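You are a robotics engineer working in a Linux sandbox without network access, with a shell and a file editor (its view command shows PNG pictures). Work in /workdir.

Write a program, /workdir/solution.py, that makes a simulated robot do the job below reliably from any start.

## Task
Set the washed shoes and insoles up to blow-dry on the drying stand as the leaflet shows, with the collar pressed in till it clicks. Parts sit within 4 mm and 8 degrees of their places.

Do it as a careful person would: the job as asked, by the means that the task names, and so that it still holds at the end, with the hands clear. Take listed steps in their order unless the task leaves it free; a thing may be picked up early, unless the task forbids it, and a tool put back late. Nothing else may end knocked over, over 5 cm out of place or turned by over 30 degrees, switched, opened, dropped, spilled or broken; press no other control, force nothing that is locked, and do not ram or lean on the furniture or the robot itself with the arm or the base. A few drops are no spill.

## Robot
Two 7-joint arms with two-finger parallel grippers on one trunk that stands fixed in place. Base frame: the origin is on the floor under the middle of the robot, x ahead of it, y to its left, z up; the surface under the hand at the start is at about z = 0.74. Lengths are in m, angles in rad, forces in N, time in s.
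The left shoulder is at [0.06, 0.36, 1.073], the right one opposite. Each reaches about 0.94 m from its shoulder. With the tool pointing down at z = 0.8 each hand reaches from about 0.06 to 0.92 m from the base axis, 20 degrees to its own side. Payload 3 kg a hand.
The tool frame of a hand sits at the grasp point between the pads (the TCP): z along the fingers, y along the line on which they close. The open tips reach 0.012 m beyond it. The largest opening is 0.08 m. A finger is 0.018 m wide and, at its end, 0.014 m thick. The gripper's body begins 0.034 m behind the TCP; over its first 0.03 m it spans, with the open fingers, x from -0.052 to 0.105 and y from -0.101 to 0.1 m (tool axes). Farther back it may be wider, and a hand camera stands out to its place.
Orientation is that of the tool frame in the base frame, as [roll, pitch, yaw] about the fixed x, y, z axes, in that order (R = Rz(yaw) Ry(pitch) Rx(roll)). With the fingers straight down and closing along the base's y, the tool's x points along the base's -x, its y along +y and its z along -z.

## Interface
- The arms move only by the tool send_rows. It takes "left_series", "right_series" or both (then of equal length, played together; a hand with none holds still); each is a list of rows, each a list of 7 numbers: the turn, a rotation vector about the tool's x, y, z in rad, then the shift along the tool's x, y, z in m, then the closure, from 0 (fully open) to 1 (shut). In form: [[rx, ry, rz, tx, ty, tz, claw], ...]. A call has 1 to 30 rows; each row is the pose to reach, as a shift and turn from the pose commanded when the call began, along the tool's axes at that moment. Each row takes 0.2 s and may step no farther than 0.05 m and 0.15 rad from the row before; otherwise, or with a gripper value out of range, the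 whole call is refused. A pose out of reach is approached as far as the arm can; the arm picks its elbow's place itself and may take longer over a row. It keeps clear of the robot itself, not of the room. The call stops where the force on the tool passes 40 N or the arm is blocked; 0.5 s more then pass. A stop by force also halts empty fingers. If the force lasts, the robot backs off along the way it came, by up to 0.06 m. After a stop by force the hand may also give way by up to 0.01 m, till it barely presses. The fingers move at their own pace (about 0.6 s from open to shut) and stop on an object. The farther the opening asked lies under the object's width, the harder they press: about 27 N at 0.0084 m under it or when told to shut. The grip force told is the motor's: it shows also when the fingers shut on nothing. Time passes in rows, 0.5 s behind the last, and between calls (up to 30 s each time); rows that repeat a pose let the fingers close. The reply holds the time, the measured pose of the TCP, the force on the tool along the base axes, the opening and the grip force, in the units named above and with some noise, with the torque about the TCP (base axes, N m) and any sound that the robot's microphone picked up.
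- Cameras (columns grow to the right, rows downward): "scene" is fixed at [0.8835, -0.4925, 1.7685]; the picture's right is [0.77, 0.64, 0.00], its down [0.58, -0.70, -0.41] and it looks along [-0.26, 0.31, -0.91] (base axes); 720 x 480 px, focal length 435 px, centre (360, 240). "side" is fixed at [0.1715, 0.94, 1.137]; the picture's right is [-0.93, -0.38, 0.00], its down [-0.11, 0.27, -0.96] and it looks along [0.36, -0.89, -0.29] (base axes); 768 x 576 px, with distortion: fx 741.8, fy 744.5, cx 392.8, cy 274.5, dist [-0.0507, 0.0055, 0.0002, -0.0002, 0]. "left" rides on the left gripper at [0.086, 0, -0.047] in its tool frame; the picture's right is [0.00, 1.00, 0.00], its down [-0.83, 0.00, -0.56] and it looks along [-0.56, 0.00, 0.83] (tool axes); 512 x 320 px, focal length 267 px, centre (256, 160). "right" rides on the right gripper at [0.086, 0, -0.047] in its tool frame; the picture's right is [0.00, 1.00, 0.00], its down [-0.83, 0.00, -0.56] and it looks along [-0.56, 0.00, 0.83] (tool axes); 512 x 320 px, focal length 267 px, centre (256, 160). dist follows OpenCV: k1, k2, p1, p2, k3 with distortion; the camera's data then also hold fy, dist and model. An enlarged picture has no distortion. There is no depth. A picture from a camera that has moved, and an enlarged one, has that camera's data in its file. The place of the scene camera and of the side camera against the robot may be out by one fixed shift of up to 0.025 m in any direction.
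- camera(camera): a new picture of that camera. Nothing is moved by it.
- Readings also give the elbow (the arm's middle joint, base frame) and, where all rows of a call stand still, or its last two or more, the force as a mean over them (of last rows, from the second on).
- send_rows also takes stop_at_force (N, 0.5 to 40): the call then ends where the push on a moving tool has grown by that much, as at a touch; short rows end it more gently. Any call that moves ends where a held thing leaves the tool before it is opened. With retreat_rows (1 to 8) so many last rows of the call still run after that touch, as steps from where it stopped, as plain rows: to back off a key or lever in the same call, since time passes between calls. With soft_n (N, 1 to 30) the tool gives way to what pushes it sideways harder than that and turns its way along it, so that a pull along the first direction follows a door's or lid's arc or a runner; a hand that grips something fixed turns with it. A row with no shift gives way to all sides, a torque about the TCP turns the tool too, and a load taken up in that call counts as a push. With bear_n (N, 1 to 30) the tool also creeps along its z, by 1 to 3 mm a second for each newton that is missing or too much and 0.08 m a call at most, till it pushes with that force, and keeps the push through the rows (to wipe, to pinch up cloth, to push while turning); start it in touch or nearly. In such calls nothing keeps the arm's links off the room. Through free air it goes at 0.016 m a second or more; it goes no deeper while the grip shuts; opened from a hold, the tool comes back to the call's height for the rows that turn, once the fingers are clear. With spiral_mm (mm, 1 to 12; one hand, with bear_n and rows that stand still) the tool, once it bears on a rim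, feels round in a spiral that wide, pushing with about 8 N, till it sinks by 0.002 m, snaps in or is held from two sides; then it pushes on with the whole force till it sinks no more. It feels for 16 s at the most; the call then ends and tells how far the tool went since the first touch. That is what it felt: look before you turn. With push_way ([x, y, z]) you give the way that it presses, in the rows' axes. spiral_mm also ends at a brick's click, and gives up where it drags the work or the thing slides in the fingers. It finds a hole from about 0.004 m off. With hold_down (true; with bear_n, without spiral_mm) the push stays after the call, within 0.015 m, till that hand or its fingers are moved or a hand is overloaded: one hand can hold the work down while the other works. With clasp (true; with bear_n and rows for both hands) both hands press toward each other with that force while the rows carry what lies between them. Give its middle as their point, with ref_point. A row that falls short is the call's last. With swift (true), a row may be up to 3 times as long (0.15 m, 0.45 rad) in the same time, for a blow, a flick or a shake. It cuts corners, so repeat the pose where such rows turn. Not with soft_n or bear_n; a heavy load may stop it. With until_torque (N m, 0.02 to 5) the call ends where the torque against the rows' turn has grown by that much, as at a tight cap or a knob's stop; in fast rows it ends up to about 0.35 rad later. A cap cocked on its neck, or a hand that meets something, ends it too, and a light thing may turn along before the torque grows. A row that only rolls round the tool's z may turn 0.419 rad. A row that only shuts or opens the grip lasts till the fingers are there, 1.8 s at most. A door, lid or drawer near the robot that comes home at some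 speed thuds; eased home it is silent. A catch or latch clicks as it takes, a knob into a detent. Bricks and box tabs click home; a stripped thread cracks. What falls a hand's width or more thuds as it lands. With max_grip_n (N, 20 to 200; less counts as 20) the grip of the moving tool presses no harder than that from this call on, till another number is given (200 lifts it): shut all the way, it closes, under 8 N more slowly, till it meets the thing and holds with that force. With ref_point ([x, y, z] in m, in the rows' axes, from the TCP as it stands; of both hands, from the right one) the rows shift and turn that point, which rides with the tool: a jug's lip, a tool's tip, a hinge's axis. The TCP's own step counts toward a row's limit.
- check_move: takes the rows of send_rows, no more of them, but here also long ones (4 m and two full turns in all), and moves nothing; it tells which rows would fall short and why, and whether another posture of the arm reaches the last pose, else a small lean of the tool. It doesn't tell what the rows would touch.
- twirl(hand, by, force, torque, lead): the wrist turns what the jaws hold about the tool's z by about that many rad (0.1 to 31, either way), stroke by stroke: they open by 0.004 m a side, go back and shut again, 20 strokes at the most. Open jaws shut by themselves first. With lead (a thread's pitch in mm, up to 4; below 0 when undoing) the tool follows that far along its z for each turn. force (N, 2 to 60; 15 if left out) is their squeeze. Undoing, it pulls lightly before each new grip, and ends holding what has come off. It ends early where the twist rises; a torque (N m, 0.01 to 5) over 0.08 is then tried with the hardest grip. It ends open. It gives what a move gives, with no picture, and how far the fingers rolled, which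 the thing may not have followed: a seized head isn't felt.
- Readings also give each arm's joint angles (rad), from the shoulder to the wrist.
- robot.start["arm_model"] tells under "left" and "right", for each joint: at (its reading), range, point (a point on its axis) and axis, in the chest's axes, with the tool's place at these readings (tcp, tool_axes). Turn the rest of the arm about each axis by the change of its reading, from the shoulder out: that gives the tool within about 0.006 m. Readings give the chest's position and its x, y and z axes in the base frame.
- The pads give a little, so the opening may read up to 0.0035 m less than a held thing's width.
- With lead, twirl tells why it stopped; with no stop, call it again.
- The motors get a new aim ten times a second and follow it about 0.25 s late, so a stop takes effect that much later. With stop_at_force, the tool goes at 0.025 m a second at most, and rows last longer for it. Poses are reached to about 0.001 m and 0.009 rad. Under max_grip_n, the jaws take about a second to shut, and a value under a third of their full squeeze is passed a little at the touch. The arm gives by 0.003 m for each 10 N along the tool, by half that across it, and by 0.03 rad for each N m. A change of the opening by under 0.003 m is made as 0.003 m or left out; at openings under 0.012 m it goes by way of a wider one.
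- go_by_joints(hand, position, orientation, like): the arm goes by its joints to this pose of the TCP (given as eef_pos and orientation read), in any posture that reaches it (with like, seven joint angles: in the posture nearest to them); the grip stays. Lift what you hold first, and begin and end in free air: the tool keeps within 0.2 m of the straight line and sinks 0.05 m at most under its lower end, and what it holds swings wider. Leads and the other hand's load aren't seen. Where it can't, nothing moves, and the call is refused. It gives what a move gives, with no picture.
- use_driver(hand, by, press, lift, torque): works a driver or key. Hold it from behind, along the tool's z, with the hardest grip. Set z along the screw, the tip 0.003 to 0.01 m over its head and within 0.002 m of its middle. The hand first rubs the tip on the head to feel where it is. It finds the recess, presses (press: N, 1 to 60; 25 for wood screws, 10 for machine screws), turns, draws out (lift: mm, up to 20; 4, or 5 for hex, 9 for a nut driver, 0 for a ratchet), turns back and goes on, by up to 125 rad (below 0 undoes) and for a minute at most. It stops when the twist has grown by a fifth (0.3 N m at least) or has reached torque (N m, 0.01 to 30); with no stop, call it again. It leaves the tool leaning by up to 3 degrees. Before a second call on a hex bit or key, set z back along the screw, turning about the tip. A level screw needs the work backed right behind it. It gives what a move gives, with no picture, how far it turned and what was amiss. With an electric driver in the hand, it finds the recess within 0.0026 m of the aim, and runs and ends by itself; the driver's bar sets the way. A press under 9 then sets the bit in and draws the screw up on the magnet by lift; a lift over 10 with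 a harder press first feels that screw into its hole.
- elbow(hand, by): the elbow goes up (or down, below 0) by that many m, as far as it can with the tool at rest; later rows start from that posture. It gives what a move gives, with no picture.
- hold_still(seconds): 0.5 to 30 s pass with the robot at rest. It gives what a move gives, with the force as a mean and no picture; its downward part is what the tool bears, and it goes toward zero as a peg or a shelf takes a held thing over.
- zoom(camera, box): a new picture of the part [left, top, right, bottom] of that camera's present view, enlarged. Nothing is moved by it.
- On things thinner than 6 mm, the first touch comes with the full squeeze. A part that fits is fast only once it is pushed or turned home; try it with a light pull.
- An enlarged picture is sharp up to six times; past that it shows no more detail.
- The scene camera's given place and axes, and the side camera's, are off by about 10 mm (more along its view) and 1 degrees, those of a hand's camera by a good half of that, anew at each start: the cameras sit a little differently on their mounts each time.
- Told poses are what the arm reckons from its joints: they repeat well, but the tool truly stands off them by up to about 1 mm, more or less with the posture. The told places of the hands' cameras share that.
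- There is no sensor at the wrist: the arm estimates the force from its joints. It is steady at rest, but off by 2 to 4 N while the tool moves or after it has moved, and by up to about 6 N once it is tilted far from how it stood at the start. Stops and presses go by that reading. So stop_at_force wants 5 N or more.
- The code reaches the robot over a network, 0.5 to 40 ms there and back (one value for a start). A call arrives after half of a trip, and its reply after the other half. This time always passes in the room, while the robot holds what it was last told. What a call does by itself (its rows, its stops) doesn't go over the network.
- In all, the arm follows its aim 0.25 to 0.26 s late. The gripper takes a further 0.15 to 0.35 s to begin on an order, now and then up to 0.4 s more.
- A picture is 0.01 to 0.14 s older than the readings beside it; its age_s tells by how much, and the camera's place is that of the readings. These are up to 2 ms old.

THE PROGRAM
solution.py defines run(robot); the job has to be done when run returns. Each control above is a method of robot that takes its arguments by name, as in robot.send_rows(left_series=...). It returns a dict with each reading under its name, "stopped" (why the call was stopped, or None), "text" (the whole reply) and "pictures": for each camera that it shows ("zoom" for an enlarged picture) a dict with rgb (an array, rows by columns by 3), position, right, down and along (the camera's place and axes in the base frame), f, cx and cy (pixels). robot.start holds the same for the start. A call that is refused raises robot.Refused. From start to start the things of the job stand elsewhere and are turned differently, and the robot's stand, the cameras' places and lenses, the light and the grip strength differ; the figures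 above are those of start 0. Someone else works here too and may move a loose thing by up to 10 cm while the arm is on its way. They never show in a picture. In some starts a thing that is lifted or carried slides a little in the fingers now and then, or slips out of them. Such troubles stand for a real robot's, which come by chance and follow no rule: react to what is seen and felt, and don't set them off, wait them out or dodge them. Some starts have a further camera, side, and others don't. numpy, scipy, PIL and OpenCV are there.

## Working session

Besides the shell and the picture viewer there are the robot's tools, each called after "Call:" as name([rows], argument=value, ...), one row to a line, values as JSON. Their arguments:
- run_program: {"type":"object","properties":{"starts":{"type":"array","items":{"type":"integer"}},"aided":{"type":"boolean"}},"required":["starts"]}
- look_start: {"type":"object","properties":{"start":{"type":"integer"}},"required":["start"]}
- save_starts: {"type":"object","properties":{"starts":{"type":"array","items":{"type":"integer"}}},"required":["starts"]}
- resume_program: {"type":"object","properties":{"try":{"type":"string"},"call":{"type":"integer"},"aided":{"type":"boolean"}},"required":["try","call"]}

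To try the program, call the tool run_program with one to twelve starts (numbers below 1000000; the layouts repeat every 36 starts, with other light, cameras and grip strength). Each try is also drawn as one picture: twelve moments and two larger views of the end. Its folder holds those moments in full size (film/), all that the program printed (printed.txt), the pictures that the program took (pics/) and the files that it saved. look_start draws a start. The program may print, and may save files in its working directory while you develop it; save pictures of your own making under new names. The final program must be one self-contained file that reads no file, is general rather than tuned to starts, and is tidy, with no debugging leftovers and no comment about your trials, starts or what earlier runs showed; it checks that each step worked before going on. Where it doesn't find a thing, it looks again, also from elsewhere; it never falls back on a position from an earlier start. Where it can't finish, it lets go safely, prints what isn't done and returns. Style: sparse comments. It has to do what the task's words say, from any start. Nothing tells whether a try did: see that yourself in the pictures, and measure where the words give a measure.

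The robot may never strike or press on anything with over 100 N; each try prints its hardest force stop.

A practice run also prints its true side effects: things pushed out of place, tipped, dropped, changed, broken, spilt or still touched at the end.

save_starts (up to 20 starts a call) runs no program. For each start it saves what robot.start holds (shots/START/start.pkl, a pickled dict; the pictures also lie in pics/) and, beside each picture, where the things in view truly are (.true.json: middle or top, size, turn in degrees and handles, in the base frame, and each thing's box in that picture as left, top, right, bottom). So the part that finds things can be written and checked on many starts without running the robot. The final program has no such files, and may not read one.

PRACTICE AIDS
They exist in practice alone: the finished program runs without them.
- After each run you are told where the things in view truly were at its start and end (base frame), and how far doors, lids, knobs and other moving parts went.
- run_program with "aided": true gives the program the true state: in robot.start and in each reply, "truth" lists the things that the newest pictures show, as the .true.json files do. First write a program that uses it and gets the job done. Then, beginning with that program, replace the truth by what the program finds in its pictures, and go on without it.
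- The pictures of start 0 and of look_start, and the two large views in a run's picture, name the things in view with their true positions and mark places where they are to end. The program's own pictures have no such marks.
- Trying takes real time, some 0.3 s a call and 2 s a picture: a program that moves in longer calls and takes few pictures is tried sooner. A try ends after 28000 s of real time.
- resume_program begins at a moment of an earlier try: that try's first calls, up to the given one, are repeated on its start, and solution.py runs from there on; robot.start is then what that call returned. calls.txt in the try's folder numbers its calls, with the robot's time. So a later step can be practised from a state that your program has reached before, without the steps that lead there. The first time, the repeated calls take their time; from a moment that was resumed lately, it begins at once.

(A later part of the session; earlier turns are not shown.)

```bash
cd /workdir && cat src/g_job.py src/z_dev.py
```

```text
# ---------------------------------------------------------------- knowing where things are

NARROWING = (6, 4, 2.5, 1.5, 1, 1)
NEAR = (14, 25)


class Scene:
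    """The arms, the things on the table and the ways to keep track of them."""

    def __init__(self, robot):
        self.arms = {side: Arm(robot, side) for side in SIDES}
        self.table, self.things = Table(), []

    def all(self, kind):
        return [thing for thing in self.things if thing.kind is kind]

    def others(self, *things):
        return [other for other in self.things if other not in things]

    def held(self):
        return [arm.held for arm in self.arms.values() if arm.held]

    def missing(self):
        return [kind for kind in KINDS if len(self.all(kind)) < kind.count]

    def room(self, *without):
        return Room(self.others(*without), self.table)

    def present(self, *without):
        """The room with the arms where they are now."""
        return Room(self.others(*without), self.table, {side: (arm.T, arm.gap) for side, arm in self.arms.items()})

    @property
    def stand(self):
        return self.all(STAND)[0]

    def sitter(self, seat, leeway):
        """The thing that rests within the leeway (mm, degrees) of the seat, if any."""
        for thing in self.others(*self.held()):
            if thing.kind is seat.kind and np.less(seat.kind.misfit(thing.T, self.stand.T @ seat.local), leeway).all():
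                return thing

    def go(self, arm, T):
        arm.follow(self.present(arm.held).route(arm, T))

    def park(self, arm):
        if apart(arm.T, PARK[arm.side])[0] > 20:
            self.go(arm, PARK[arm.side])
            arm.unwind()

    def use(self, side):
        self.park(self.arms[other_side(side)])
        return self.arms[side]

    def views(self, side, spots, distance, headings=(None,)):
        """Pictures of those spots that the hand can get a look at."""
        arm, views = self.use(side), []
        arm.opening = WIDE
        for spot, heading in itertools.product(spots, headings):
            T = self.room().viewpoint(side, np.array(spot, float), distance, heading)[1]
            if T is not None:
                self.go(arm, T)
                if T[2, 3] > 200:
                    arm.unwind()
                views.append(arm.picture())
        return views

    def overview(self, side, offset=0):
        sign = 1 if side == 'left' else -1
        spots = [(x + offset, sign * (y + offset), 0) for x, y in ((470, 130), (820, 130), (820, 400), (470, 400))]
        return self.views(side, spots, 430)

    def glances(self, spot, distance=300):
        """Pictures of the spot from three sides, by the empty hand that gets there best."""
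        options = []
        for side in SIDES:
            cost, T = self.room().viewpoint(side, spot, distance)
            if T is not None and not self.arms[side].held:
                options.append((cost + length(T[:3, 3] - self.arms[side].T[:3, 3]) / 300, side, swing_and_yaw(T)[1]))
        if not options:
            return []
        _, side, yaw = min(options)
        return self.views(side, [spot], distance, np.degrees(yaw) + np.array([-65, 0, 65]))

    def survey(self):
        """Measures the table, finds the things and sets the hands' cameras right."""
        views, arms = [], list(self.arms.values())
        for arm in arms:
            own = self.overview(arm.side)
            arm.white = white_of(own)
            locate_fingers(arm, own)
            if arm.side == 'left':
                self.table.measure(own)
            views += own
        self.find(views, (LEAFLET, STAND))
        if self.all(STAND):
            calibrate(arms, [self.stand], views, (8, 6, 4, 3, 2))
        self.find(views)
        self.seek(views, False)
        self.table.clear = 0
        for side, headings in (('right', (-50, 20, 90)), ('left', (-90, -20, 50))):
            views += self.views(side, [self.stand.middle], 330, headings)
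        calibrate(arms, [self.stand], views, (6, 4, 3))
        for arm in arms:
            locate_fingers(arm, views)
        calibrate(arms, self.things, views, (6, 4, 2.5, 1.5, 1.5))

    def sightings(self, clues, kind, fallen):
        """The best guesses at one more thing of the kind, with their scores."""
        found = [clues.search(kind, self.table.holds)] if kind is not INSOLE else []
        for rack in self.all(RACK) if kind is INSOLE else ():
            found += clues.racked(rack, [y for y in (-20, 20) if all(
                length(apply(rack.T, (0, y, 41)) - insole.middle) > 15 for insole in self.all(INSOLE))])
        for holder in self.all(HOLDER) if kind is DRYER else ():
            found.append(clues.choose(kind, holder.T @ IN_HOLDER.local @ SPINS))
        if fallen and kind.grasps:
            if self.all(STAND):
                seats = np.array([self.stand.T @ seat.local for seat in SEATS if seat.kind is kind])
                found += [clues.refine(Thing(kind, T @ alike)) for T in seats for alike in kind.alike]
            score, thing = clues.search(kind, self.table.holds, True)
            found.append((score - 0.15, thing))
        return found

    def find(self, views, kinds=KINDS, fallen=False):
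        """Adds the missing things that the views show."""
        clues = Clues(views, self.others(*self.held()))
        for kind in kinds:
            misses = 0
            while kind in self.missing() and misses < 2:
                score, thing = max(self.sightings(clues, kind, fallen), key=first, default=(0, None))
                log('find', kind.name, round(score, 2), thing and six(thing.T))
                if score < kind.needs:
                    misses += 1
                else:
                    self.things.append(thing)
                    clues.add(thing)

    def seek(self, views, fallen=True):
        """Looks over the whole table, and again from other places, as long as something is missing."""
        for offset in (-40, 50, 0):
            if not self.missing():
                return
            for side in SIDES:
                if not self.arms[side].held:
                    views = views[-10:] + self.overview(side, offset)
            self.find(views, fallen=fallen or not offset)
        if self.missing():
            raise Stuck(f'the {self.missing()[0].name} cannot be found')

    def track(self, thing, views, spread=None):
        """Fits the thing anew, with whatever is seated on it, and returns the share of its outline that is found."""
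        riders = {self.sitter(seat, NEAR) for seat in SEATS} - {None} if thing.kind is STAND else ()
        before = thing.T
        if spread is None:
            spread = SLIDING if thing.spread is LOOSE and len(views) < 2 else thing.spread
        found = fit(thing, views, self.others(thing), NARROWING, spread)
        for rider in riders:
            rider.T = thing.T @ inv(before) @ rider.T
        return found

    def update(self, views):
        """Corrects the things that the views show well and forgets those that are gone."""
        for thing in self.others(*self.held(), *self.all(LEAFLET)):
            spots, others = apply(thing.T, thing.kind.marks[0]), self.others(thing)
            good = [view for view in views if length(view.T[:3, 3] - thing.middle) < 520
                    and view.project(spots)[1].mean() > 0.6 and len(view.outline(thing, others)[0]) > 25]
            if len(good) > 1 and self.track(thing, good) < 0.42:
                self.things.remove(thing)

    def review(self, spot):
        """Takes a fresh look around the spot and finds whatever is no longer where it was."""
        views = self.glances(spot)
        self.update(views)
        if self.missing():
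            known = list(self.things)
            self.table.clear = 90 if self.all(LEAFLET) else 265
            self.find(views, fallen=True)
            self.seek(views)
            self.table.clear = 0
            for thing in self.others(*known):
                self.things.remove(thing)
                self.find(self.glances(thing.middle, 150 + thing.mesh.radius), [thing.kind], True)


# ---------------------------------------------------------------- the job

class Job(Scene):
    def __init__(self, robot):
        super().__init__(robot)
        self.tries = dict.fromkeys(SEATS, 0)
        self.clicked = False

    def filled(self, seat, patient=True):
        """Whether the seat holds its thing; after several tries a looser fit has to do."""
        if patient and self.tries[seat] > 3:
            return bool(self.sitter(seat, (7, 14)))
        return bool(self.sitter(seat, seat.leeway)) and (self.clicked or seat.kind is not COLLAR)

    def stations(self, thing, room):
        """Free places where the thing can be put down to be taken anew."""
        kind, stops = thing.kind, []
        spots = [(x, y) for x in range(420, 700, 45) for y in range(-360, 361, 45)]
        spots = [s for s in spots if room.to_things([(*s, 15)], 200) > thing.mesh.radius + 25]
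        spots.sort(key=lambda s: abs(s[0] - 540) + abs(s[1]))
        chosen = []
        for spot in spots:
            if len(chosen) < 4 and all(length(np.subtract(spot, other)) > 120 for other in chosen):
                chosen.append(spot)
        yaws = (0,) if kind.round else range(0, 360 // len(kind.twins), 30)
        for spot, yaw, rest in itertools.product(chosen, yaws, kind.rests):
            T = turn(z=yaw) @ rest
            stops.append(Stop(kind, [shift(*(spot - apply(T, thing.mesh.centre)[:2])) @ T]))
        if kind is DRYER:
            stops += [Stop(kind, [base.T @ seat.local @ shift(z=z) @ spin for z in (0, 8, 16)], (0, 1, 2), seat, base)
                      for base, seat in ((self.all(HOLDER)[0], IN_HOLDER), (self.stand, IN_COLLAR)) for spin in SPINS]
        if kind is INSOLE:
            rack = self.all(RACK)[0]
            stops = [Stop(kind, [rack.T @ seat.local @ twin], 0, seat, rack) for seat in IN_RACK for twin in RACK.twins
                     if room.to_things(apply(rack.T @ seat.local, [(0, 0, 35)])) > 10]
        return stops

    def goal(self, seat):
        home = self.stand.T @ seat.local
        if seat.kind is not INSOLE:
            return Stop(seat.kind, [home], seat=seat, base=self.stand)
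        leans = span(21, 3)
        sunk = np.minimum(20, 2.1 / np.tan(np.radians(abs(leans) + 0.01)))
        return Stop(INSOLE, [home @ shift(z=20 - d / 2) @ turn(x=a) @ shift(z=-d / 2) for a, d in zip(leans, sunk)],
                    (leans / 5) ** 2, seat, self.stand)

    def plan(self, thing, seat):
        """The cost, the carries and the holds that they use."""
        kind, room, holds = thing.kind, self.room(thing), thing.kind.grasps
        source, goal = Stop(kind, [thing.T]), self.goal(seat)
        if kind is INSOLE and thing.upright:
            leans = span(15, 3)
            source = Stop(kind, [thing.level @ shift(z=10) @ turn(x=a) @ shift(z=-10) for a in leans], (leans / 3) ** 2)
        for arm in self.arms.values():
            if arm.held:
                source, holds = InHand(arm), holds + [Grasp(arm.grip, arm.grasp.width, 8, 0)]
                goal.extra += 25 * (self.tries[seat] % 3 == 2)
        cost, carries = cheapest(room, holds, [source, goal])
        if cost > 28:
            cost, carries = cheapest(room, holds, [source, goal, *self.stations(thing, room)])
        return cost, carries, holds

    def watch(self, arm, thing):
        """Fits the thing to a close picture, and raises Mishap if it isn't there."""
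        view, fits = arm.picture(thing), []
        edge_on = thing.kind is INSOLE and thing.upright
        for T in [thing.T @ alike for alike in thing.kind.alike]:
            thing.T = T
            fits.append((self.track(thing, [view], (0, 3, 0, 0.1, 0, 0.03) if edge_on else None), thing.T))
        found, thing.T = max(fits, key=first)
        if found < 0.5:
            raise Mishap(f'the {thing.kind.name} is not where it was', thing)

    def take(self, arm, thing, where, grasp, opening):
        """Grips the thing as if it lay at where; False if it has moved so far that a new plan is needed."""
        seen_as, T = inv(thing.T) @ where, where @ grasp.T
        arm.opening = opening
        self.go(arm, T @ shift(z=-STANDOFF))
        for look in range(6):
            self.watch(arm, thing)
            before, T = T, thing.T @ seen_as @ grasp.T
            if np.greater(apart(T, where @ grasp.T), (8, 8)).any():
                return False
            arm.line(T @ shift(z=-45 if look else -55))
            if look and np.less(apart(T, before), (2.5, 3)).all():
                break
        arm.settle(T @ shift(z=-45))
        if arm.feel(T, 9):
            raise Mishap(f'the hand met something on its way to the {thing.kind.name}', thing)
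        arm.open(0)
        level = thing.T[2, 2] > 0.9999 and thing.kind is not INSOLE
        arm.held, arm.grasp, arm.grip, arm.bias = thing, grasp, grasp.T, np.eye(4)
        if not arm.grips(grasp) or abs(arm.gap - grasp.width) > 6 or self.check_grip(arm) < 0.4:
            arm.held = None
            arm.open(opening)
            raise Mishap(f'the {thing.kind.name} is not well between the fingers', thing)
        if level and np.less(apart(arm.grip, grasp.T), (4, 4)).all():
            arm.bias, arm.grip = inv(arm.grip) @ grasp.T, grasp.T
        return True

    def check_grip(self, arm):
        """Measures how the held thing sits in the fingers and returns the share of its outline that is found."""
        thing, view = arm.held, arm.picture(arm.held)
        spread = (0, 1, 0, 0, 0, 0) if thing.kind is INSOLE else (2, 1, 2, 0.01, 0.06, 0.01)
        if thing.kind is not INSOLE:
            thing.T = arm.T @ inv(arm.grasp.T)
        found = fit(thing, [view], self.others(thing), NARROWING, spread, arm.T)
        arm.grip = inv(thing.T) @ arm.T @ arm.bias
        thing.T = arm.T @ inv(arm.grip)
        return found

    def look_across(self, arm, thing):
        """Lets the other hand look at the face of an insole, which its own hand sees only edge on."""
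        helper = self.arms[other_side(arm.side)]
        hand = Thing(None, arm.T, hand_mesh(round(arm.gap)))
        view, fits = helper.picture(thing, 30), []
        start, frame = thing.T, shift(*thing.middle) @ pose(thing.T[:3, :3], 0)
        for x, z, tilt in itertools.product((0, -9, 9), (0, -9, -18), (0, -9, 9)) if arm.held else [(0, 0, 0)]:
            thing.T = frame @ shift(x, 0, z) @ turn(y=tilt) @ inv(frame) @ start
            spread = (9, 0, 9, 0, 0.2, 0) if arm.held else (9, 0, 0, 0, 0, 0)
            fits.append((fit(thing, [view], [hand, *self.others(thing)], NARROWING, spread, frame), thing.T))
            if fits[-1][0] > 0.75:
                break
        found, T = max(fits, key=first)
        thing.T = T if found > 0.45 else start
        if arm.held:
            arm.grip = inv(thing.T) @ arm.T

    def call_helper(self, arm):
        """Brings the other hand to where it sees the face of the held insole; False if there is no such place."""
        helper, thing = self.arms[other_side(arm.side)], arm.held
        T = self.present().viewpoint(helper.side, thing.middle - 15 * UP, 330, face=thing.T[:3, 1])[1]
        if T is not None:
            helper.opening = WIDE
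            self.go(helper, T)
        return T is not None

    def check_base(self, arm, base):
        if self.track(base, [arm.picture()], (2, 2, 0, 0, 0, 0.006)) < 0.45:
            raise Mishap(f'the {base.kind.name} is not where it was', base)

    def put(self, arm, stop, where, opening):
        """Carries the held thing to where, seats it and lets go."""
        thing, seat, base = arm.held, stop.seat, stop.base
        local = inv(base.T) @ where if base else None
        short = max(local[2, 3] - seat.local[2, 3], 0) if seat else 0
        depth = seat.depth - short if seat else 0
        way = where[:3, 2] if depth else UP

        def above(height):
            return shift(*(height * way)) @ (base.T @ local if base else where) @ arm.grip

        def left():
            return dot(arm.T[:3, 3] - above(0)[:3, 3], way)

        def bear(force, **options):
            return arm.play([arm.T] * 8, bear_n=force, push_way=(-way @ arm.T[:3, :3]).tolist(), **options)

        in_place = np.less(apart(thing.T, where), NEAR).all() and left() < 4
        if in_place:
            arm.settle(shift(z=2) @ arm.T)
        else:
            arm.line(shift(z=35) @ arm.T, 8)
            self.go(arm, above(depth + 35))
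        watched = thing.kind is INSOLE and self.call_helper(arm)
        for height in (2,) if in_place else (depth + 12, depth + (12 if thing.kind is INSOLE else 5)):
            if base:
                self.check_base(arm, base)
            self.check_grip(arm)
            if watched:
                self.look_across(arm, thing)
            arm.settle(above(height))
        arm.feel(above(0 if short > 1 else -3), 7)
        log('touch: left', round(left(), 1))
        if depth and left() > 5:
            bear(9, soft_n=5)
            log('bear: left', round(left(), 1), 'off', six(inv(above(left())) @ arm.T))
        if depth and left() > 5 and thing.kind is not INSOLE:
            bear(9, spiral_mm=3)
            log('spiral: left', round(left(), 1), 'off', six(inv(above(left())) @ arm.T))
        if left() > (6 if depth else 9):
            arm.line(above(depth + 20), 8)
            raise Mishap(f'the {thing.kind.name} does not go down into its place')
        if thing.kind is COLLAR and seat:
            self.clicked |= any('snap' in bear(force)['text'] for force in (seat.push, 30, 30))
        elif seat and seat.push > 7:
            bear(seat.push)
        log('put: left', round(left(), 1))
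        arm.held, thing.T = None, where
        if base:
            thing.T = base.T @ seat.local @ turn(z=heading_of(local))
        arm.open(min(opening, arm.gap + 12))
        arm.line(arm.T @ shift(z=-STANDOFF), 12)
        if base:
            self.check_base(arm, base)
        self.watch(arm, thing)
        if watched:
            self.look_across(arm, thing)
        if base: log('placed', six(inv(base.T @ seat.local) @ thing.T), np.round(thing.kind.misfit(thing.T, base.T @ seat.local), 1))

    def bring(self, seats):
        """Makes one carry towards filling one of the seats."""
        kind = seats[0].kind
        settled = [self.sitter(seat, (7, 14)) for seat in SEATS if seat.kind is kind and seat not in seats]
        things = self.held() or [thing for thing in self.all(kind) if thing not in settled]
        seat = max(seats, key=lambda seat: (self.stand.T @ seat.local)[0, 3])
        for thing in list(things):
            spot = apply(inv(self.stand.T), thing.middle)
            if (abs(spot[:2]) < (170, 115)).all():
                things, seat = [thing], min(seats, key=lambda seat: length(seat.local[:3, 3] - spot))
        cost, carries, holds, thing = min([(*self.plan(thing, seat), thing) for thing in things], key=first)
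        log('plan', kind.name, round(cost, 1), len(carries))
        if not carries:
            raise Stuck(f'there is no way to bring the {kind.name} to its place')
        source, stop, side, g = carries[0]
        arm = self.use(SIDES[side])
        if not arm.held:
            where, opening = source.choice(side, g)
            if not self.take(arm, thing, where, holds[g], opening):
                return
        self.tries[seat] += stop.seat is seat
        self.put(arm, stop, *stop.choice(side, g))

    def recover(self, mishap):
        """Backs away and takes stock."""
        busy = min(self.arms.values(), key=lambda arm: arm.T[2, 3])
        spot = (mishap.thing.middle if mishap.thing else busy.T[:3, 3]) * (1, 1, 0)
        if mishap.thing in self.things:
            self.things.remove(mishap.thing)
        if busy.held and not mishap.thing:
            return
        if busy.T[2, 3] < 150:
            busy.play(between(busy.T, shift(z=50) @ busy.T @ shift(z=-20), 12, 6), stop_at_force=15)
        self.review(spot)

    def undone(self, patient=True):
        """The seats of the first step that isn't finished."""
        steps = ([seat for seat in seats if not self.filled(seat, patient)] for seats in STEPS)
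        return next(filter(None, steps), [])

    def work(self):
        self.survey()
        trouble, checked = None, False
        for _ in range(45):
            try:
                if trouble or self.missing():
                    mishap, trouble = trouble or Mishap('something is missing'), None
                    self.recover(mishap)
                elif self.undone():
                    checked = False
                    self.bring(self.undone())
                elif not checked:
                    self.review(self.stand.middle)
                    checked = True
                else:
                    break
            except Mishap as mishap:
                log('MISHAP', mishap)
                trouble = mishap
        for arm in self.arms.values():
            self.park(arm)
        for seat in SEATS:
            t = self.sitter(seat, (30, 40)); log('END', seat.kind.name, t and np.round(seat.kind.misfit(t.T, self.stand.T @ seat.local), 1))


def run(robot):
    Job(robot).work()


# ---------------------------------------------------------------- development only
import pickle, time, traceback
np.set_printoptions(suppress=True, precision=2, linewidth=200)
NAMES = {'drying stand': STAND, 'leaflet': LEAFLET, 'wooden insole holder': RACK, 'wooden dryer holder': HOLDER,
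         'washed green shoe': SHOE, 'washed insole': INSOLE, 'pipe joiner': JOINER, 'air spout': SPOUT,
         'scent cartridge': CARTRIDGE, 'dryer collar': COLLAR, 'travel hair dryer': DRYER}
DEV = dict(n=0, t=0, truth={}, views=[])
LOG = open('log.txt', 'w') if __name__ != 'solution' else None
def log(*a): print('[%d %.0fs]' % (DEV['n'], DEV['t']), *a, file=LOG, flush=True)
def six(T):
    return np.r_[T[:3, 3], Rotation.from_matrix(T[:3, :3]).as_euler('xyz', degrees=True)].round(1)
class Spy:
    def __init__(s, robot):
        s.robot, s.start, s.Refused = robot, robot.start, robot.Refused
        s.note(robot.start)
    def note(s, r):
        DEV['t'] = r.get('time', DEV['t'])
        if r.get('truth') and r.get('pictures'):
            job = DEV.get('job')
            for t in r['truth']:
                c = np.array(t['centre']) * 1000 - TABLE
                mine = [length(th.middle - c) for th in job.all(NAMES.get(t['name']))] if job else []
                key = (t['name'], tuple(c.round(-1)))
                if mine and min(mine) > 8 and key not in DEV['truth']:
                    DEV['truth'][key] = 1; log('TRUTH off', t['name'], round(min(mine), 1), c, t['yaw'], t['tilt'])
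            DEV['now'] = r['truth']; DEV.setdefault('alltruth', []).extend(r['truth'])
    def __getattr__(s, name):
        def call(**kw):
            DEV['n'] += 1
            r = getattr(s.robot, name)(**kw)
            s.note(r)
            opts = {k: v for k, v in kw.items() if 'series' not in k}
            if name == 'send_rows':
                side = 'left' if 'left_series' in kw else 'right'
                snd = [l for l in r['text'].split('\n') if 'sound' in l.lower() or 'heard' in l.lower()]
                if 'spiral_mm' in kw: log('  SPIRAL', [l for l in r['text'].split('\n') if not l.startswith(('left', 'right', 'time', 'chest', 'truth'))][:4])
                if r['stopped'] or 'bear_n' in kw or snd:
                    log('  rows', {k: v for k, v in opts.items() if k != 'push_way'}, 'F', np.array(r[side + '_contact_force']), 'gap', r[side + '_finger_gap'], 'STOP', (r['stopped'] or '').replace('the force on the tool changed by as much as was asked; the commanded pose now lies on the row', 'FORCE#').split('#')[0][:250], snd)
                if False:
                    DEV['shown'] = 1; log({k: v for k, v in r.items() if k not in ('truth', 'pictures', 'arm_model') and 'left' not in k and 'right' not in k and k != 'text'}); log(r['text'][:300])
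            if name == 'go_by_joints': log('  unwind', kw['hand'], r['stopped'])
            return r
        return call
_fit = fit
def fit(thing, views, others, reaches, spread, frame=None):
    before = thing.T.copy()
    q = _fit(thing, views, others, reaches, spread, frame)
    if reaches is not NARROWING: return q
    if frame is None: log(' fit', thing.kind.name, len(views), 'q %.2f' % q, six(thing.T), 'moved %.1f %.1f' % apart(before, thing.T))
    else: log(' grip', thing.kind.name, 'q %.2f' % q, 'delta', six(inv(frame) @ thing.T @ inv(before) @ frame))
    if len(views) == 1:
        v = views[0]; im = cv2.convertScaleAbs(v.rgb[..., ::-1], alpha=1.2)
        for u in v.project(v.outline(thing, others)[0])[0]: cv2.circle(im, tuple(int(x) for x in (u - 0.5) * 16), 8, (0, 0, 255), -1, cv2.LINE_AA, 4)
        cv2.imwrite('fit_%03d_%s.jpg' % (DEV['n'], thing.kind.name[:6].strip()), im)
    return q
_cal = calibrate
def calibrate(arms, things, views, reaches):
    t0 = time.process_time(); before = [t.T.copy() for t in things]
    _cal(arms, things, views, reaches)
    log('mounts', {a.side: np.r_[a.mount[:3, 3], np.degrees(untwist(a.mount)[3:])] for a in arms}, 'cpu %.1f' % (time.process_time() - t0))
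    for t, b in zip(things, before):
      if max(apart(b, t.T)) > 2.5: log('   ', t.kind.name, six(t.T), 'moved %.1f %.1f' % apart(b, t.T))
_pic = Arm.picture
def picture(s, *a):
    v = _pic(s, *a); job = DEV['job']
    DEV['views'].append(dict(n=DEV['n'], side=s.side, T=s.T, gap=s.gap, mount=s.mount, white=s.white, f=v.f, cx=v.centre[0], cy=v.centre[1],
                             png=cv2.imencode('.png', v.rgb)[1].tobytes(), truth=DEV.get('now'),
                             things=[(t.kind.name, t.T.copy(), t is s.held) for t in job.things]))
    return v
Arm.picture = picture
_init = Job.__init__
def init(s, robot):
    _init(s, robot); DEV['job'] = s
Job.__init__ = init
_open = Arm.open
def open_(s, o):
    _open(s, o); log('  open', s.side, round(o, 1), '-> gap', round(s.gap, 1), 'F', s.force, 'q', s.joints)
Arm.open = open_
_take = Job.take
def take(s, arm, thing, where, grasp, opening):
    log('TAKE', arm.side, thing.kind.name, 'grasp', six(grasp.T @ DOWN), 'opening', opening, 'tool', six(where @ grasp.T @ DOWN))
    return _take(s, arm, thing, where, grasp, opening)
Job.take = take
_put = Job.put
def put(s, arm, stop, where, opening):
    log('PUT', six(where), 'tool', six(where @ arm.grip @ DOWN), 'F', arm.force)
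    _put(s, arm, stop, where, opening)
Job.put = put
_run = run
def run(robot):
    t0 = time.time()
    try: _run(Spy(robot))
    except Exception: log(traceback.format_exc()); print(traceback.format_exc()[-120:])
    if 'truth' in robot.start:
        T = {}
        for t in robot.camera(camera='scene')['truth'] + DEV.get('now', []): T.setdefault((t['name'], tuple(t['centre'])), t)
        T = list(T.values()); st = [t for t in T if NAMES[t['name']] is STAND]; out = []
        if st:
            B = shift(*(np.array(st[0]['centre']) * 1000 - TABLE - (0, 0, 21))) @ turn(z=st[0]['yaw'])
            for seat in SEATS:
                H = B @ seat.local; want = apply(H, seat.kind.mesh.centre)
                c = [(length(np.array(t['centre']) * 1000 - TABLE - want), k) for k, t in enumerate(T) if NAMES[t['name']] is seat.kind]
                if c:
                    d, k = min(c); t = T[k]; n = 180 if seat.kind is CARTRIDGE else 360
                    dy = 0 if seat.kind.round else (t['yaw'] - st[0]['yaw'] + n / 2) % n - n / 2
                    out.append('%s %.1f/%d/%d' % (seat.kind.name[:3], d, dy, t['tilt']))
                    log('TRUE', seat.kind.name, ((np.array(t['centre']) * 1000 - TABLE - want) @ B[:3, :3]).round(1), dy, t['tilt'])
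                else: out.append(seat.kind.name[:3] + ' ?')
        print(' '.join(out)); log('TRUE', ' '.join(out))
    pickle.dump(DEV['views'], open('views.pkl', 'wb'))
    print('real %.0f robot %.0f calls %d' % (time.time() - t0, DEV['t'], DEV['n']))
```

```bash
cd /workdir && cat src/c_vision.py src/e_find.py; cat build.sh tools/sum.sh; ./build.sh; ls runs | tail -5
```

```text
# ---------------------------------------------------------------- seeing

FINGER = Mesh(([[(x * wide, y, z) for x, y in ((-1, near), (1, near), (1, far), (-1, far))]
                for z, wide, near, far in ((-34, 11, 1, 28), (-22, 11, 1, 26), (-7, 10, -0.6, 16), (13, 10, -0.6, 15),
                                           (13, 0, 7, 7))], 'k'))
SLIDING = np.array([30, 30, 0, 0, 0, 0.5])
LOOSE = np.array([10, 10, 10, 0.2, 0.2, 0.2])


def sample(image, pixels):
    return cv2.remap(image, (pixels - 0.5).astype(np.float32), None, cv2.INTER_LINEAR, borderMode=cv2.BORDER_REPLICATE)


class View:
    def __init__(self, arm, picture):
        self.arm, self.rgb = arm, picture['rgb']
        self.tool, self.colours = arm.T, None
        self.f, self.centre = picture['f'], np.array([picture['cx'], picture['cy']])
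        self.size = np.array(self.rgb.shape[1::-1])
        self.smooth = cv2.GaussianBlur(np.sqrt(self.rgb.astype(np.float32) + 6), (0, 0), 0.8)
        self.fingers = [(FINGER, arm.T @ turn(z=z) @ shift(y=arm.gap / 2)) for z in (0, 180)]

    @property
    def T(self):
        return self.tool @ self.arm.mount @ CAMERA

    def project(self, points):
        """Pixels of the points, and whether each is in the picture."""
        local = apply(inv(self.T), points)
        pixels = local[..., :2] / np.maximum(local[..., 2:], 1) * self.f + self.centre
        return pixels, (local[..., 2] > 20) & (pixels > 2).all(-1) & (pixels < self.size - 2).all(-1)

    def sees(self, points, things):
        """Which points are in the picture and hidden neither by the things nor by the fingers."""
        seen = self.project(points)[1]
        eye = self.T[:3, 3]
        for mesh, T in self.fingers + [(thing.mesh, thing.T) for thing in things]:
            near = seen & (length(np.cross(unit(points - eye), apply(T, mesh.centre) - eye)) < mesh.radius)
            if near.any():
                back = inv(T)
                seen[near] = ~mesh.hides(apply(back, eye), apply(back, points[near]))
        return seen

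    def outline(self, thing, others):
        """Visible points on the thing's edges, and the directions across these edges in the picture."""
        mesh = thing.mesh
        facing = dot(apply(inv(thing.T), self.T[:3, 3]) - mesh.middles, mesh.normals) > 0
        a, b = facing[mesh.edges[:, 2:].T]
        ends = apply(thing.T, mesh.vertices)[mesh.edges[(a != b) | (a & mesh.sharp), :2]]
        ends = ends[(apply(inv(self.T), ends)[..., 2] > 10).all(1)]
        if not len(ends):
            return np.zeros((0, 3)), np.zeros((0, 2))
        along = np.diff(self.project(ends)[0], axis=1)[:, 0]
        sizes = length(along) + 1e-6
        total = np.cumsum(sizes)
        marks = np.arange(0, total[-1], max(3, total[-1] / 1200))
        k = np.searchsorted(total, marks)
        points = ends[k, 1] + (ends[k, 0] - ends[k, 1]) * ((total[k] - marks) / sizes[k])[:, None]
        seen = self.sees(points, [thing, *others])
        return points[seen], unit(along[k[seen], ::-1] * (1, -1))

    def edge_offsets(self, pixels, across, reach):
        """How far the nearest edge lies across each pixel, and how distinct it is (0 to 1)."""
        steps = np.arange(-np.ceil(reach) - 2, np.ceil(reach) + 2.1, 0.5)
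        profile = sample(self.smooth, pixels[:, None] + across[:, None] * steps[:, None])
        slope = length(profile[:, 2:] - profile[:, :-2])
        before, here, after, steps = slope[:, :-2], slope[:, 1:-1], slope[:, 2:], steps[2:-2]
        merit = np.sqrt(here) * (here >= after) * (here > before) * np.exp(-0.5 * (steps / (0.6 * reach)) ** 2)
        best = np.arange(len(pixels)), merit.argmax(1)
        before, here, after = before[best], here[best], after[best]
        offsets = steps[best[1]] + 0.5 * np.clip(0.5 * (before - after) / (before - 2 * here + after - 1e-6), -1, 1)
        return offsets, np.minimum(here / 0.8, 1) * (merit[best] > 0) * (here > 0.2)

    def edge_terms(self, thing, others, reach, frame):
        """Least-squares terms that pull the model onto the edges within reach (mm), and the counts of hits and tries.

        The unknowns are the thing's twist in the frame and the turn of the camera about the fingers.
        """
        points, across = self.outline(thing, others)
        if len(points) < 8:
            return np.zeros((9, 10)), np.zeros(2)
        local = apply(inv(self.T), points)
        scale = self.f / np.median(local[:, 2])
        width = max(reach * scale, 2)
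        offsets, weights = self.edge_offsets(self.project(points)[0], across, width)
        hits = ((abs(offsets) < max(1.2, 0.8 * scale)) * np.minimum(2 * weights, 1)).sum()
        gain = np.c_[across, -dot(across, local[:, :2]) / local[:, 2]] * self.f / local[:, 2:]
        gain = gain @ self.T[:3, :3].T
        rows = np.hstack([gain @ frame[:3, :3], np.cross(points - frame[:3, 3], gain) @ frame[:3, :3],
                          np.cross(gain, points - self.tool[:3, 3]) @ self.tool[:3, :3]])
        weights = weights / (1 + (offsets / (0.4 * width)) ** 2) / (0.25 + (0.3 * scale) ** 2)
        weights *= min(0.3, 60 / len(points))
        return rows.T * weights @ np.c_[rows, offsets], np.array([hits, len(points)])


def fit(thing, views, others, reaches, spread, frame=None):
    """Moves the thing's model onto the edges in the views and returns the share of its outline that is found.

    spread tells how far it may shift and turn along the axes of frame; reaches are the search widths in mm.
    """
    frame = thing.level if frame is None else frame
    stiffness, total = (np.array(spread) + 1e-6) ** -2.0, np.zeros(6)
    for reach in reaches:
        terms, (hits, tries) = map(sum, zip(*[view.edge_terms(thing, others, reach, frame) for view in views]))
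        step = np.linalg.solve(terms[:6, :6] + np.diag(stiffness), terms[:6, 9] - stiffness * total)
        total += step
        thing.T = frame @ twist(step) @ inv(frame) @ thing.T
    return hits / max(tries, 20)


def locate_fingers(arm, views):
    """Shifts the camera on its mount until the dark pads of the open hand lie where the views show them."""
    view = next(view for view in views if view.arm is arm)
    light = np.mean([view.smooth.sum(2) for view in views if view.arm is arm], 0)
    rim = np.vstack([np.linspace((9, 49.4, 7.6), (9.1, 49.4, -3.4), 8), np.linspace((9, 43, 9.4), (9, 48, 9.4), 8)])
    outward = np.repeat([(0, 1, 0), (0, 0, 1.4)], 8, 0)
    rim, outward = (np.vstack([half, half * (1, -1, 1)]) for half in (rim, outward))
    for step, count in ((1.4, 15), (0.4, 6), (0.1, 6)):
        shifts = np.array(list(itertools.product(np.arange(-count, count + 1) * step, repeat=3)))
        contrast = 0
        for side in (1, -1):
            points = apply(view.tool, rim + side * max(step, 0.35) * outward - shifts[:, None])
            pixels = view.project(points)[0]
            contrast += side * sample(light, pixels).sum(1)
        arm.mount = shift(*shifts[contrast.argmax()]) @ arm.mount


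def calibrate(arms, things, views, reaches):
    """Corrects the turn of the hands' cameras about the fingers together with the poses of the things."""
    stiffness = (np.concatenate([t.spread for t in things] + [[0.015] * 3] * len(arms)) + 1e-6) ** -2.0
    total = np.zeros(len(stiffness))
    for reach in reaches:
        normal, pull = np.diag(stiffness), -stiffness * total
        for (k, thing), view in itertools.product(enumerate(things), views):
            terms = view.edge_terms(thing, [t for t in things if t is not thing], reach, thing.level)[0]
            unknowns = np.r_[6 * k + np.arange(6), 6 * len(things) + 3 * arms.index(view.arm) + np.arange(3)]
            normal[np.ix_(unknowns, unknowns)] += terms[:, :9] * thing.kind.trust
            pull[unknowns] += terms[:, 9] * thing.kind.trust
        steps = np.linalg.solve(normal, pull)
        total += steps
        for thing, step in zip(things, steps[:6 * len(things)].reshape(-1, 6)):
            thing.T = thing.level @ twist(step) @ inv(thing.level) @ thing.T
        for arm, step in zip(arms, steps[6 * len(things):].reshape(-1, 3)):
            arm.mount = twist(np.r_[0, 0, 0, step]) @ arm.mount


# ---------------------------------------------------------------- finding things

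# Per colour letter: log red/green, log blue/green and log brightness against the grey table, then their spreads.
PALETTE = {'w': (0, 0, 0, 0.025, 0.025, 0.45), 'c': (0.045, -0.05, 0.2, 0.02, 0.025, 0.4),
           'k': (-0.02, 0.01, -1.1, 0.06, 0.05, 0.45), 'n': (-0.08, 0.1, -1, 0.04, 0.04, 0.4),
           'f': (-0.05, 0.07, -0.3, 0.025, 0.025, 0.3), 't': (-0.19, 0.04, -0.3, 0.05, 0.025, 0.5),
           'b': (-0.22, 0.2, -0.35, 0.05, 0.04, 0.5), 'g': (-0.42, -0.19, -0.7, 0.15, 0.06, 0.4),
           'l': (-0.31, -0.95, -0.45, 0.09, 0.35, 0.5), 'y': (0.28, -1.1, -0.5, 0.06, 0.3, 0.4),
           'o': (0.77, -0.75, -0.75, 0.22, 0.28, 0.6), 'd': (0.24, -0.33, -0.35, 0.05, 0.1, 0.5),
           'p': (0.19, 0.03, 0.15, 0.045, 0.04, 0.5)}
LETTERS = {letter: k for k, letter in enumerate(PALETTE)} | {'m': 0, 'h': 11}
RANDOM = np.random.default_rng(1)


def first(pair):
    return pair[0]


def white_of(views):
    logs = np.log(np.vstack([view.rgb[::4, ::4].reshape(-1, 3) for view in views]) + 4.0)
    return np.median(logs - logs.mean(1, keepdims=True), 0) + np.median(logs)


def colours_of(view):
    """For each colour letter, how much each pixel belongs to it; grey counts for more where it shows edges."""
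    if view.colours is None:
        r, g, b = (np.log(cv2.GaussianBlur(view.rgb.astype(np.float32), (0, 0), 0.8) + 4)
                   - view.arm.white.astype(np.float32)).transpose(2, 0, 1)
        features = r - g, b - g, (r + g + b) / 3
        odds = np.array([(1 + sum(((f - m) / s) ** 2 for f, m, s in zip(features, row, row[3:])) / 12) ** -7.5
                         / np.prod(row[3:]) ** 0.5 for row in PALETTE.values()], np.float32)
        odds /= odds.sum(0) + 1e-3
        slope = np.hypot(*np.gradient(view.smooth.mean(2)))
        busy = np.clip(cv2.GaussianBlur(np.minimum(slope, 0.25), (0, 0), view.f / 120) * 10 - 0.55, 0, 1)
        odds[LETTERS['n']] += odds[2] * np.clip(-2 * features[2] - 2, 0, 0.9)
        grey, square = odds[:3].sum(0), np.ones((int(view.f / 14),) * 2)
        odds[:3] = ((grey - odds[2] * (1 - busy)) * (0.4 + 0.6 * busy),
                    cv2.morphologyEx(np.minimum(1.3 * odds[1] + 0.4 * odds[0], 1) * busy, cv2.MORPH_CLOSE, square),
                    np.maximum(odds[2], grey * np.clip(2 * cv2.morphologyEx(features[2], cv2.MORPH_BLACKHAT, square)
                                                       - 0.3, 0, 1)))
        view.colours = (odds * 255).astype(np.uint8)
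    return view.colours


def cover(view, mesh, T):
    """The pixels that the mesh covers, with a small margin."""
    mask = np.zeros(view.rgb.shape[:2], np.uint8)
    corners = apply(T, mesh.triangles)
    pixels = view.project(corners[(apply(inv(view.T), corners)[..., 2] > 10).all(1)])[0]
    for triangle in pixels[(pixels.max(1) > 0).all(1) & (pixels.min(1) < view.size).all(1)]:
        cv2.fillConvexPoly(mask, triangle.astype(np.int32), 1)
    return cv2.dilate(mask, np.ones((5, 5))) > 0


def table_edges(views):
    """Where the grey top ends at the front and on the left, or None where the views don't tell."""
    def edge(steps, points):
        grey, seen = 0, 0
        for view in views:
            pixels, inside = view.project(points)
            inside &= (pixels[..., 1] < 225) | (abs(pixels[..., 0] - view.centre[0]) < 60)
            grey += (inside * (sample(view.smooth, pixels)[..., 2] ** 2 > 0.5 * np.exp(view.arm.white[2]))
                     * (sample(colours_of(view)[0], pixels) > 70)).sum(1)
            seen += inside.sum(1)
        ends = np.flatnonzero((seen > 10) & (grey < 0.35 * seen))
        return steps[ends[0]] if len(ends) else None

    xs, ys = np.arange(400, 100, -5.0), np.arange(540, 850, 5.0)
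    return (edge(xs, np.array([[(x, y, 0) for y in range(100, 560, 8)] for x in xs])),
            edge(ys, np.array([[(x, y, 0) for x in range(400, 1000, 8)] for y in ys])))


class Clues:
    """The colours in some views, as far as the things already known don't account for them."""

    def __init__(self, views, known):
        self.views, self.known = views, []
        self.maps = [np.pad(colours_of(view) / np.float32(127.5) - 1, ((0, 0), (1, 1), (1, 1))) for view in views]
        for view, maps in zip(views, self.maps):
            maps[LETTERS['d'], maps[LETTERS['n']] > -0.3] = 0
            for mesh, T in view.fingers:
                maps[:, 1:-1, 1:-1][:, cover(view, mesh, T)] = 0
        for thing in known:
            self.add(thing)

    def add(self, thing):
        self.known.append(thing)
        letters = PALETTE if thing.kind is LEAFLET else {'w', 'c', *thing.mesh.colours}
        own = [LETTERS[letter] for letter in letters]
        for view, maps in zip(self.views, self.maps):
            mask = cover(view, thing.mesh, thing.T)
            values = np.maximum(maps[:, rows + 1, columns + 1], 0)
            values[LETTERS['n']] *= 'k' not in letters or values[LETTERS['k']] == 0
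            values[own] = 0
            maps[:, rows + 1, columns + 1] = values
            fringe = np.pad(cv2.dilate(mask.astype(np.uint8), np.ones((9, 9))), 1) > 0
            maps[0, fringe] = np.minimum(maps[0, fringe], 0)

    def agreement(self, kind, poses, unseen=0.15, count=None):
        """How well the colours agree with each pose, from -1 to 1; unseen is the weight of spots that don't show."""
        spots, normals, letters = (part[:count] for part in kind.marks)
        total, weight = 0, 0.1 * len(spots)
        for view, maps in zip(self.views, self.maps):
            local = (inv(view.T) @ poses).astype(np.float32)
            points = local[:, :3, :3] @ spots.T + local[:, :3, 3:]
            depth = np.maximum(points[:, 2], 40)
            facing = np.maximum(-np.einsum('nik,nik->nk', local[:, :3, :3] @ normals.T, points), 0) * 350 / depth ** 2
            u, v = (np.clip(points[:, k] * view.f / depth + view.centre[k] + 1, 0, view.size[k] + 1).astype(int)
                    for k in (0, 1))
            values = maps[[LETTERS[letter] for letter in letters], v, u] * (points[:, 2] > 40)
            total += (values * np.minimum(facing, 2)).sum(1)
            weight += (np.where(values == 0, unseen, 1) * np.minimum(facing, 2)).sum(1)
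        return total / weight

    def guesses(self, kind, cue, turns, near):
        """Poses on the table that each put a spot of the cue colour on a pixel of that colour."""
        rays = []
        for view, maps in zip(self.views, self.maps):
            pixels = np.argwhere(maps[LETTERS[cue]] > 0.4)[:, ::-1] - 0.5
            ways = np.c_[(pixels - view.centre) / view.f, np.ones(len(pixels))] @ view.T[:3, :3].T
            ways = -ways[ways[:, 2] < -0.3] / ways[ways[:, 2] < -0.3, 2:]
            rays.append(np.c_[view.T[:3, 3] + ways * view.T[2, 3], -ways])
        rays = np.vstack(rays)
        rays = rays[near(rays[:, :3] + 25 * rays[:, 3:])]
        if not len(rays):
            return turns[:0]
        rays = RANDOM.choice(rays, len(turns))
        spots, _, letters = kind.marks
        spots, share = spots[letters == cue], RANDOM.random((len(turns), 1))
        spots = share * RANDOM.choice(spots, len(turns)) + (1 - share) * spots.mean(0)
        spots = np.einsum('nij,nj->ni', turns[:, :3, :3], spots)
        poses = turns.copy()
        poses[:, :3, 3] = rays[:, :3] + rays[:, 3:] * (spots[:, 2:] + turns[:, 2:3, 3]) - spots
        return poses

    def climb(self, kind, poses, free):
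        """Improves the most promising poses at random; returns the best ones with their agreement."""
        scores = np.concatenate([self.agreement(kind, poses[k:k + 1000], 0.6, 150) for k in range(0, len(poses), 1000)])
        centre = shift(*kind.mesh.centre)
        freedom = np.array([1, 1, 0.6 * free, free, free, float(kind is not LEAFLET)])
        freedom *= np.repeat([kind.mesh.radius, 1.3], 3)
        for keep, size in ((70, 0.2), (50, 0.15), (40, 0.1), (30, 0.07), (20, 0.05), (14, 0.03),
                           (14, 0.02)):
            for _ in range(1 + 2 * free):
                best = np.argsort(-scores)
                cells = np.c_[poses[best, :2, 3] / 2 / size / freedom[0], poses[best, :3, 2] / 0.5,
                              poses[best, :3, 0] / 0.5 * (not kind.round)].round()
                best = best[np.sort(np.unique(cells, axis=0, return_index=True)[1])[:keep]]
                steps = RANDOM.normal(size=(len(best), 12, 6)) * size * freedom
                steps[:, 0] = 0
                trials = np.repeat(poses[best, None] @ centre, 12, 1).reshape(-1, 4, 4)
                trials[:, :3, :3] = Rotation.from_rotvec(steps.reshape(-1, 6)[:, 3:]).as_matrix() @ trials[:, :3, :3]
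                trials[:, :3, 3] += steps.reshape(-1, 6)[:, :3]
                trials = trials @ inv(centre)
                trials[:, 2, 3] += free * np.maximum(-kind.mesh.lowest(trials), 0)
                results = self.agreement(kind, trials, 0.6, 6000 // keep + 80).reshape(-1, 12)
                poses, scores = trials[results.argmax(1) + 12 * np.arange(len(best))], results.max(1)
        return poses[np.argsort(-scores)], -np.sort(-scores)

    def best_views(self, thing):
        def worth(view):
            return view.project(apply(thing.T, thing.kind.marks[0]))[1].mean() / length(view.T[:3, 3] - thing.middle)
        return sorted(self.views, key=worth)[-4:]

    def choose(self, kind, poses, free=False):
        """The thing, at one of the poses or near it, that fits best by colour and edges, and how well it does."""
        choice, tried = (-1, None), []
        if len(poses):
            poses, scores = self.climb(kind, poses, free)
            for T in poses[scores > 0.4 * scores[0]]:
                if len(tried) < 6 and all(kind.differ(T, other) for other in tried):
                    tried.append(T)
                    choice = max(choice, self.refine(Thing(kind, T), free), key=first)
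        if choice[1]:
            choice = max(choice, *[self.refine(Thing(kind, choice[1].T @ T), free) for T in kind.alike], key=first)
        return choice

    def refine(self, thing, free=False):
        views = self.best_views(thing)
        for reaches in ((9, 6, 4, 3), (4, 2.5, 2, 1.5)):
            found = fit(thing, views, self.known, reaches, LOOSE if free else thing.spread)
        if any(other.kind is thing.kind and length(other.middle - thing.middle) < 20 for other in self.known):
            return -1, thing
        return found + self.agreement(thing.kind, thing.T[None])[0], thing

    def search(self, kind, near, fallen=False):
        """Looks for a thing that rests as it usually does or, if fallen, in any way at all."""
        if fallen:
            turns = np.tile(np.eye(4), (12000, 1, 1))
            turns[:, :3, :3] = Rotation.from_quat(RANDOM.normal(size=(len(turns), 4))).as_matrix()
            turns[:, 2, 3] = RANDOM.choice([0, 0, 0, 12, 42], len(turns)) - kind.mesh.lowest(turns)
        else:
            yaws = [-90] if kind is LEAFLET else range(0, 360, 5)
            turns = RANDOM.choice([turn(z=yaw) @ rest for yaw in yaws for rest in kind.rests], 2500)
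        cue = 'w' if fallen and kind is JOINER else kind.cue
        return self.choose(kind, self.guesses(kind, cue, turns, near), fallen)

    def racked(self, rack, slots):
        """The insoles that stand in these slots of the rack, each with how well it fits."""
        def attempt(ends):
            pair = [Thing(INSOLE, rack.T @ shift(0, y, 10) @ turn(z=end)) for y, end in zip(slots, ends)]
            for reaches in ((6, 4, 3), (3, 2, 1.5)):
                found = [fit(thing, self.best_views(thing), self.known + [t for t in pair if t is not thing], reaches,
                             (4, 0.5, 0, 0.1, 0, 0.02)) for thing in pair]
            return [(share + self.agreement(INSOLE, thing.T[None])[0], thing) for share, thing in zip(found, pair)]

        return max(map(attempt, itertools.product((0, 180), repeat=len(slots))), key=lambda a: sum(c[0] for c in a))
#!/bin/bash
cd /workdir
if [ "$1" = final ]; then cat src/[a-y]_*.py > solution.py; else cat src/[a-z]_*.py > solution.py; fi
python3 -c "import solution"
#!/bin/bash
# short summary of runs
for d in /workdir/runs/$1*; do echo "== $(basename $d) $(tail -1 $d/printed.txt)"; grep -E "MISHAP|Error|Stuck|TRUE [a-z]{3} |TRUTH off|thud|unwind" $d/log.txt | cut -c1-${2:-170}; done
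018_start1
019_start0
019_start1
019_start2
019_start4
```

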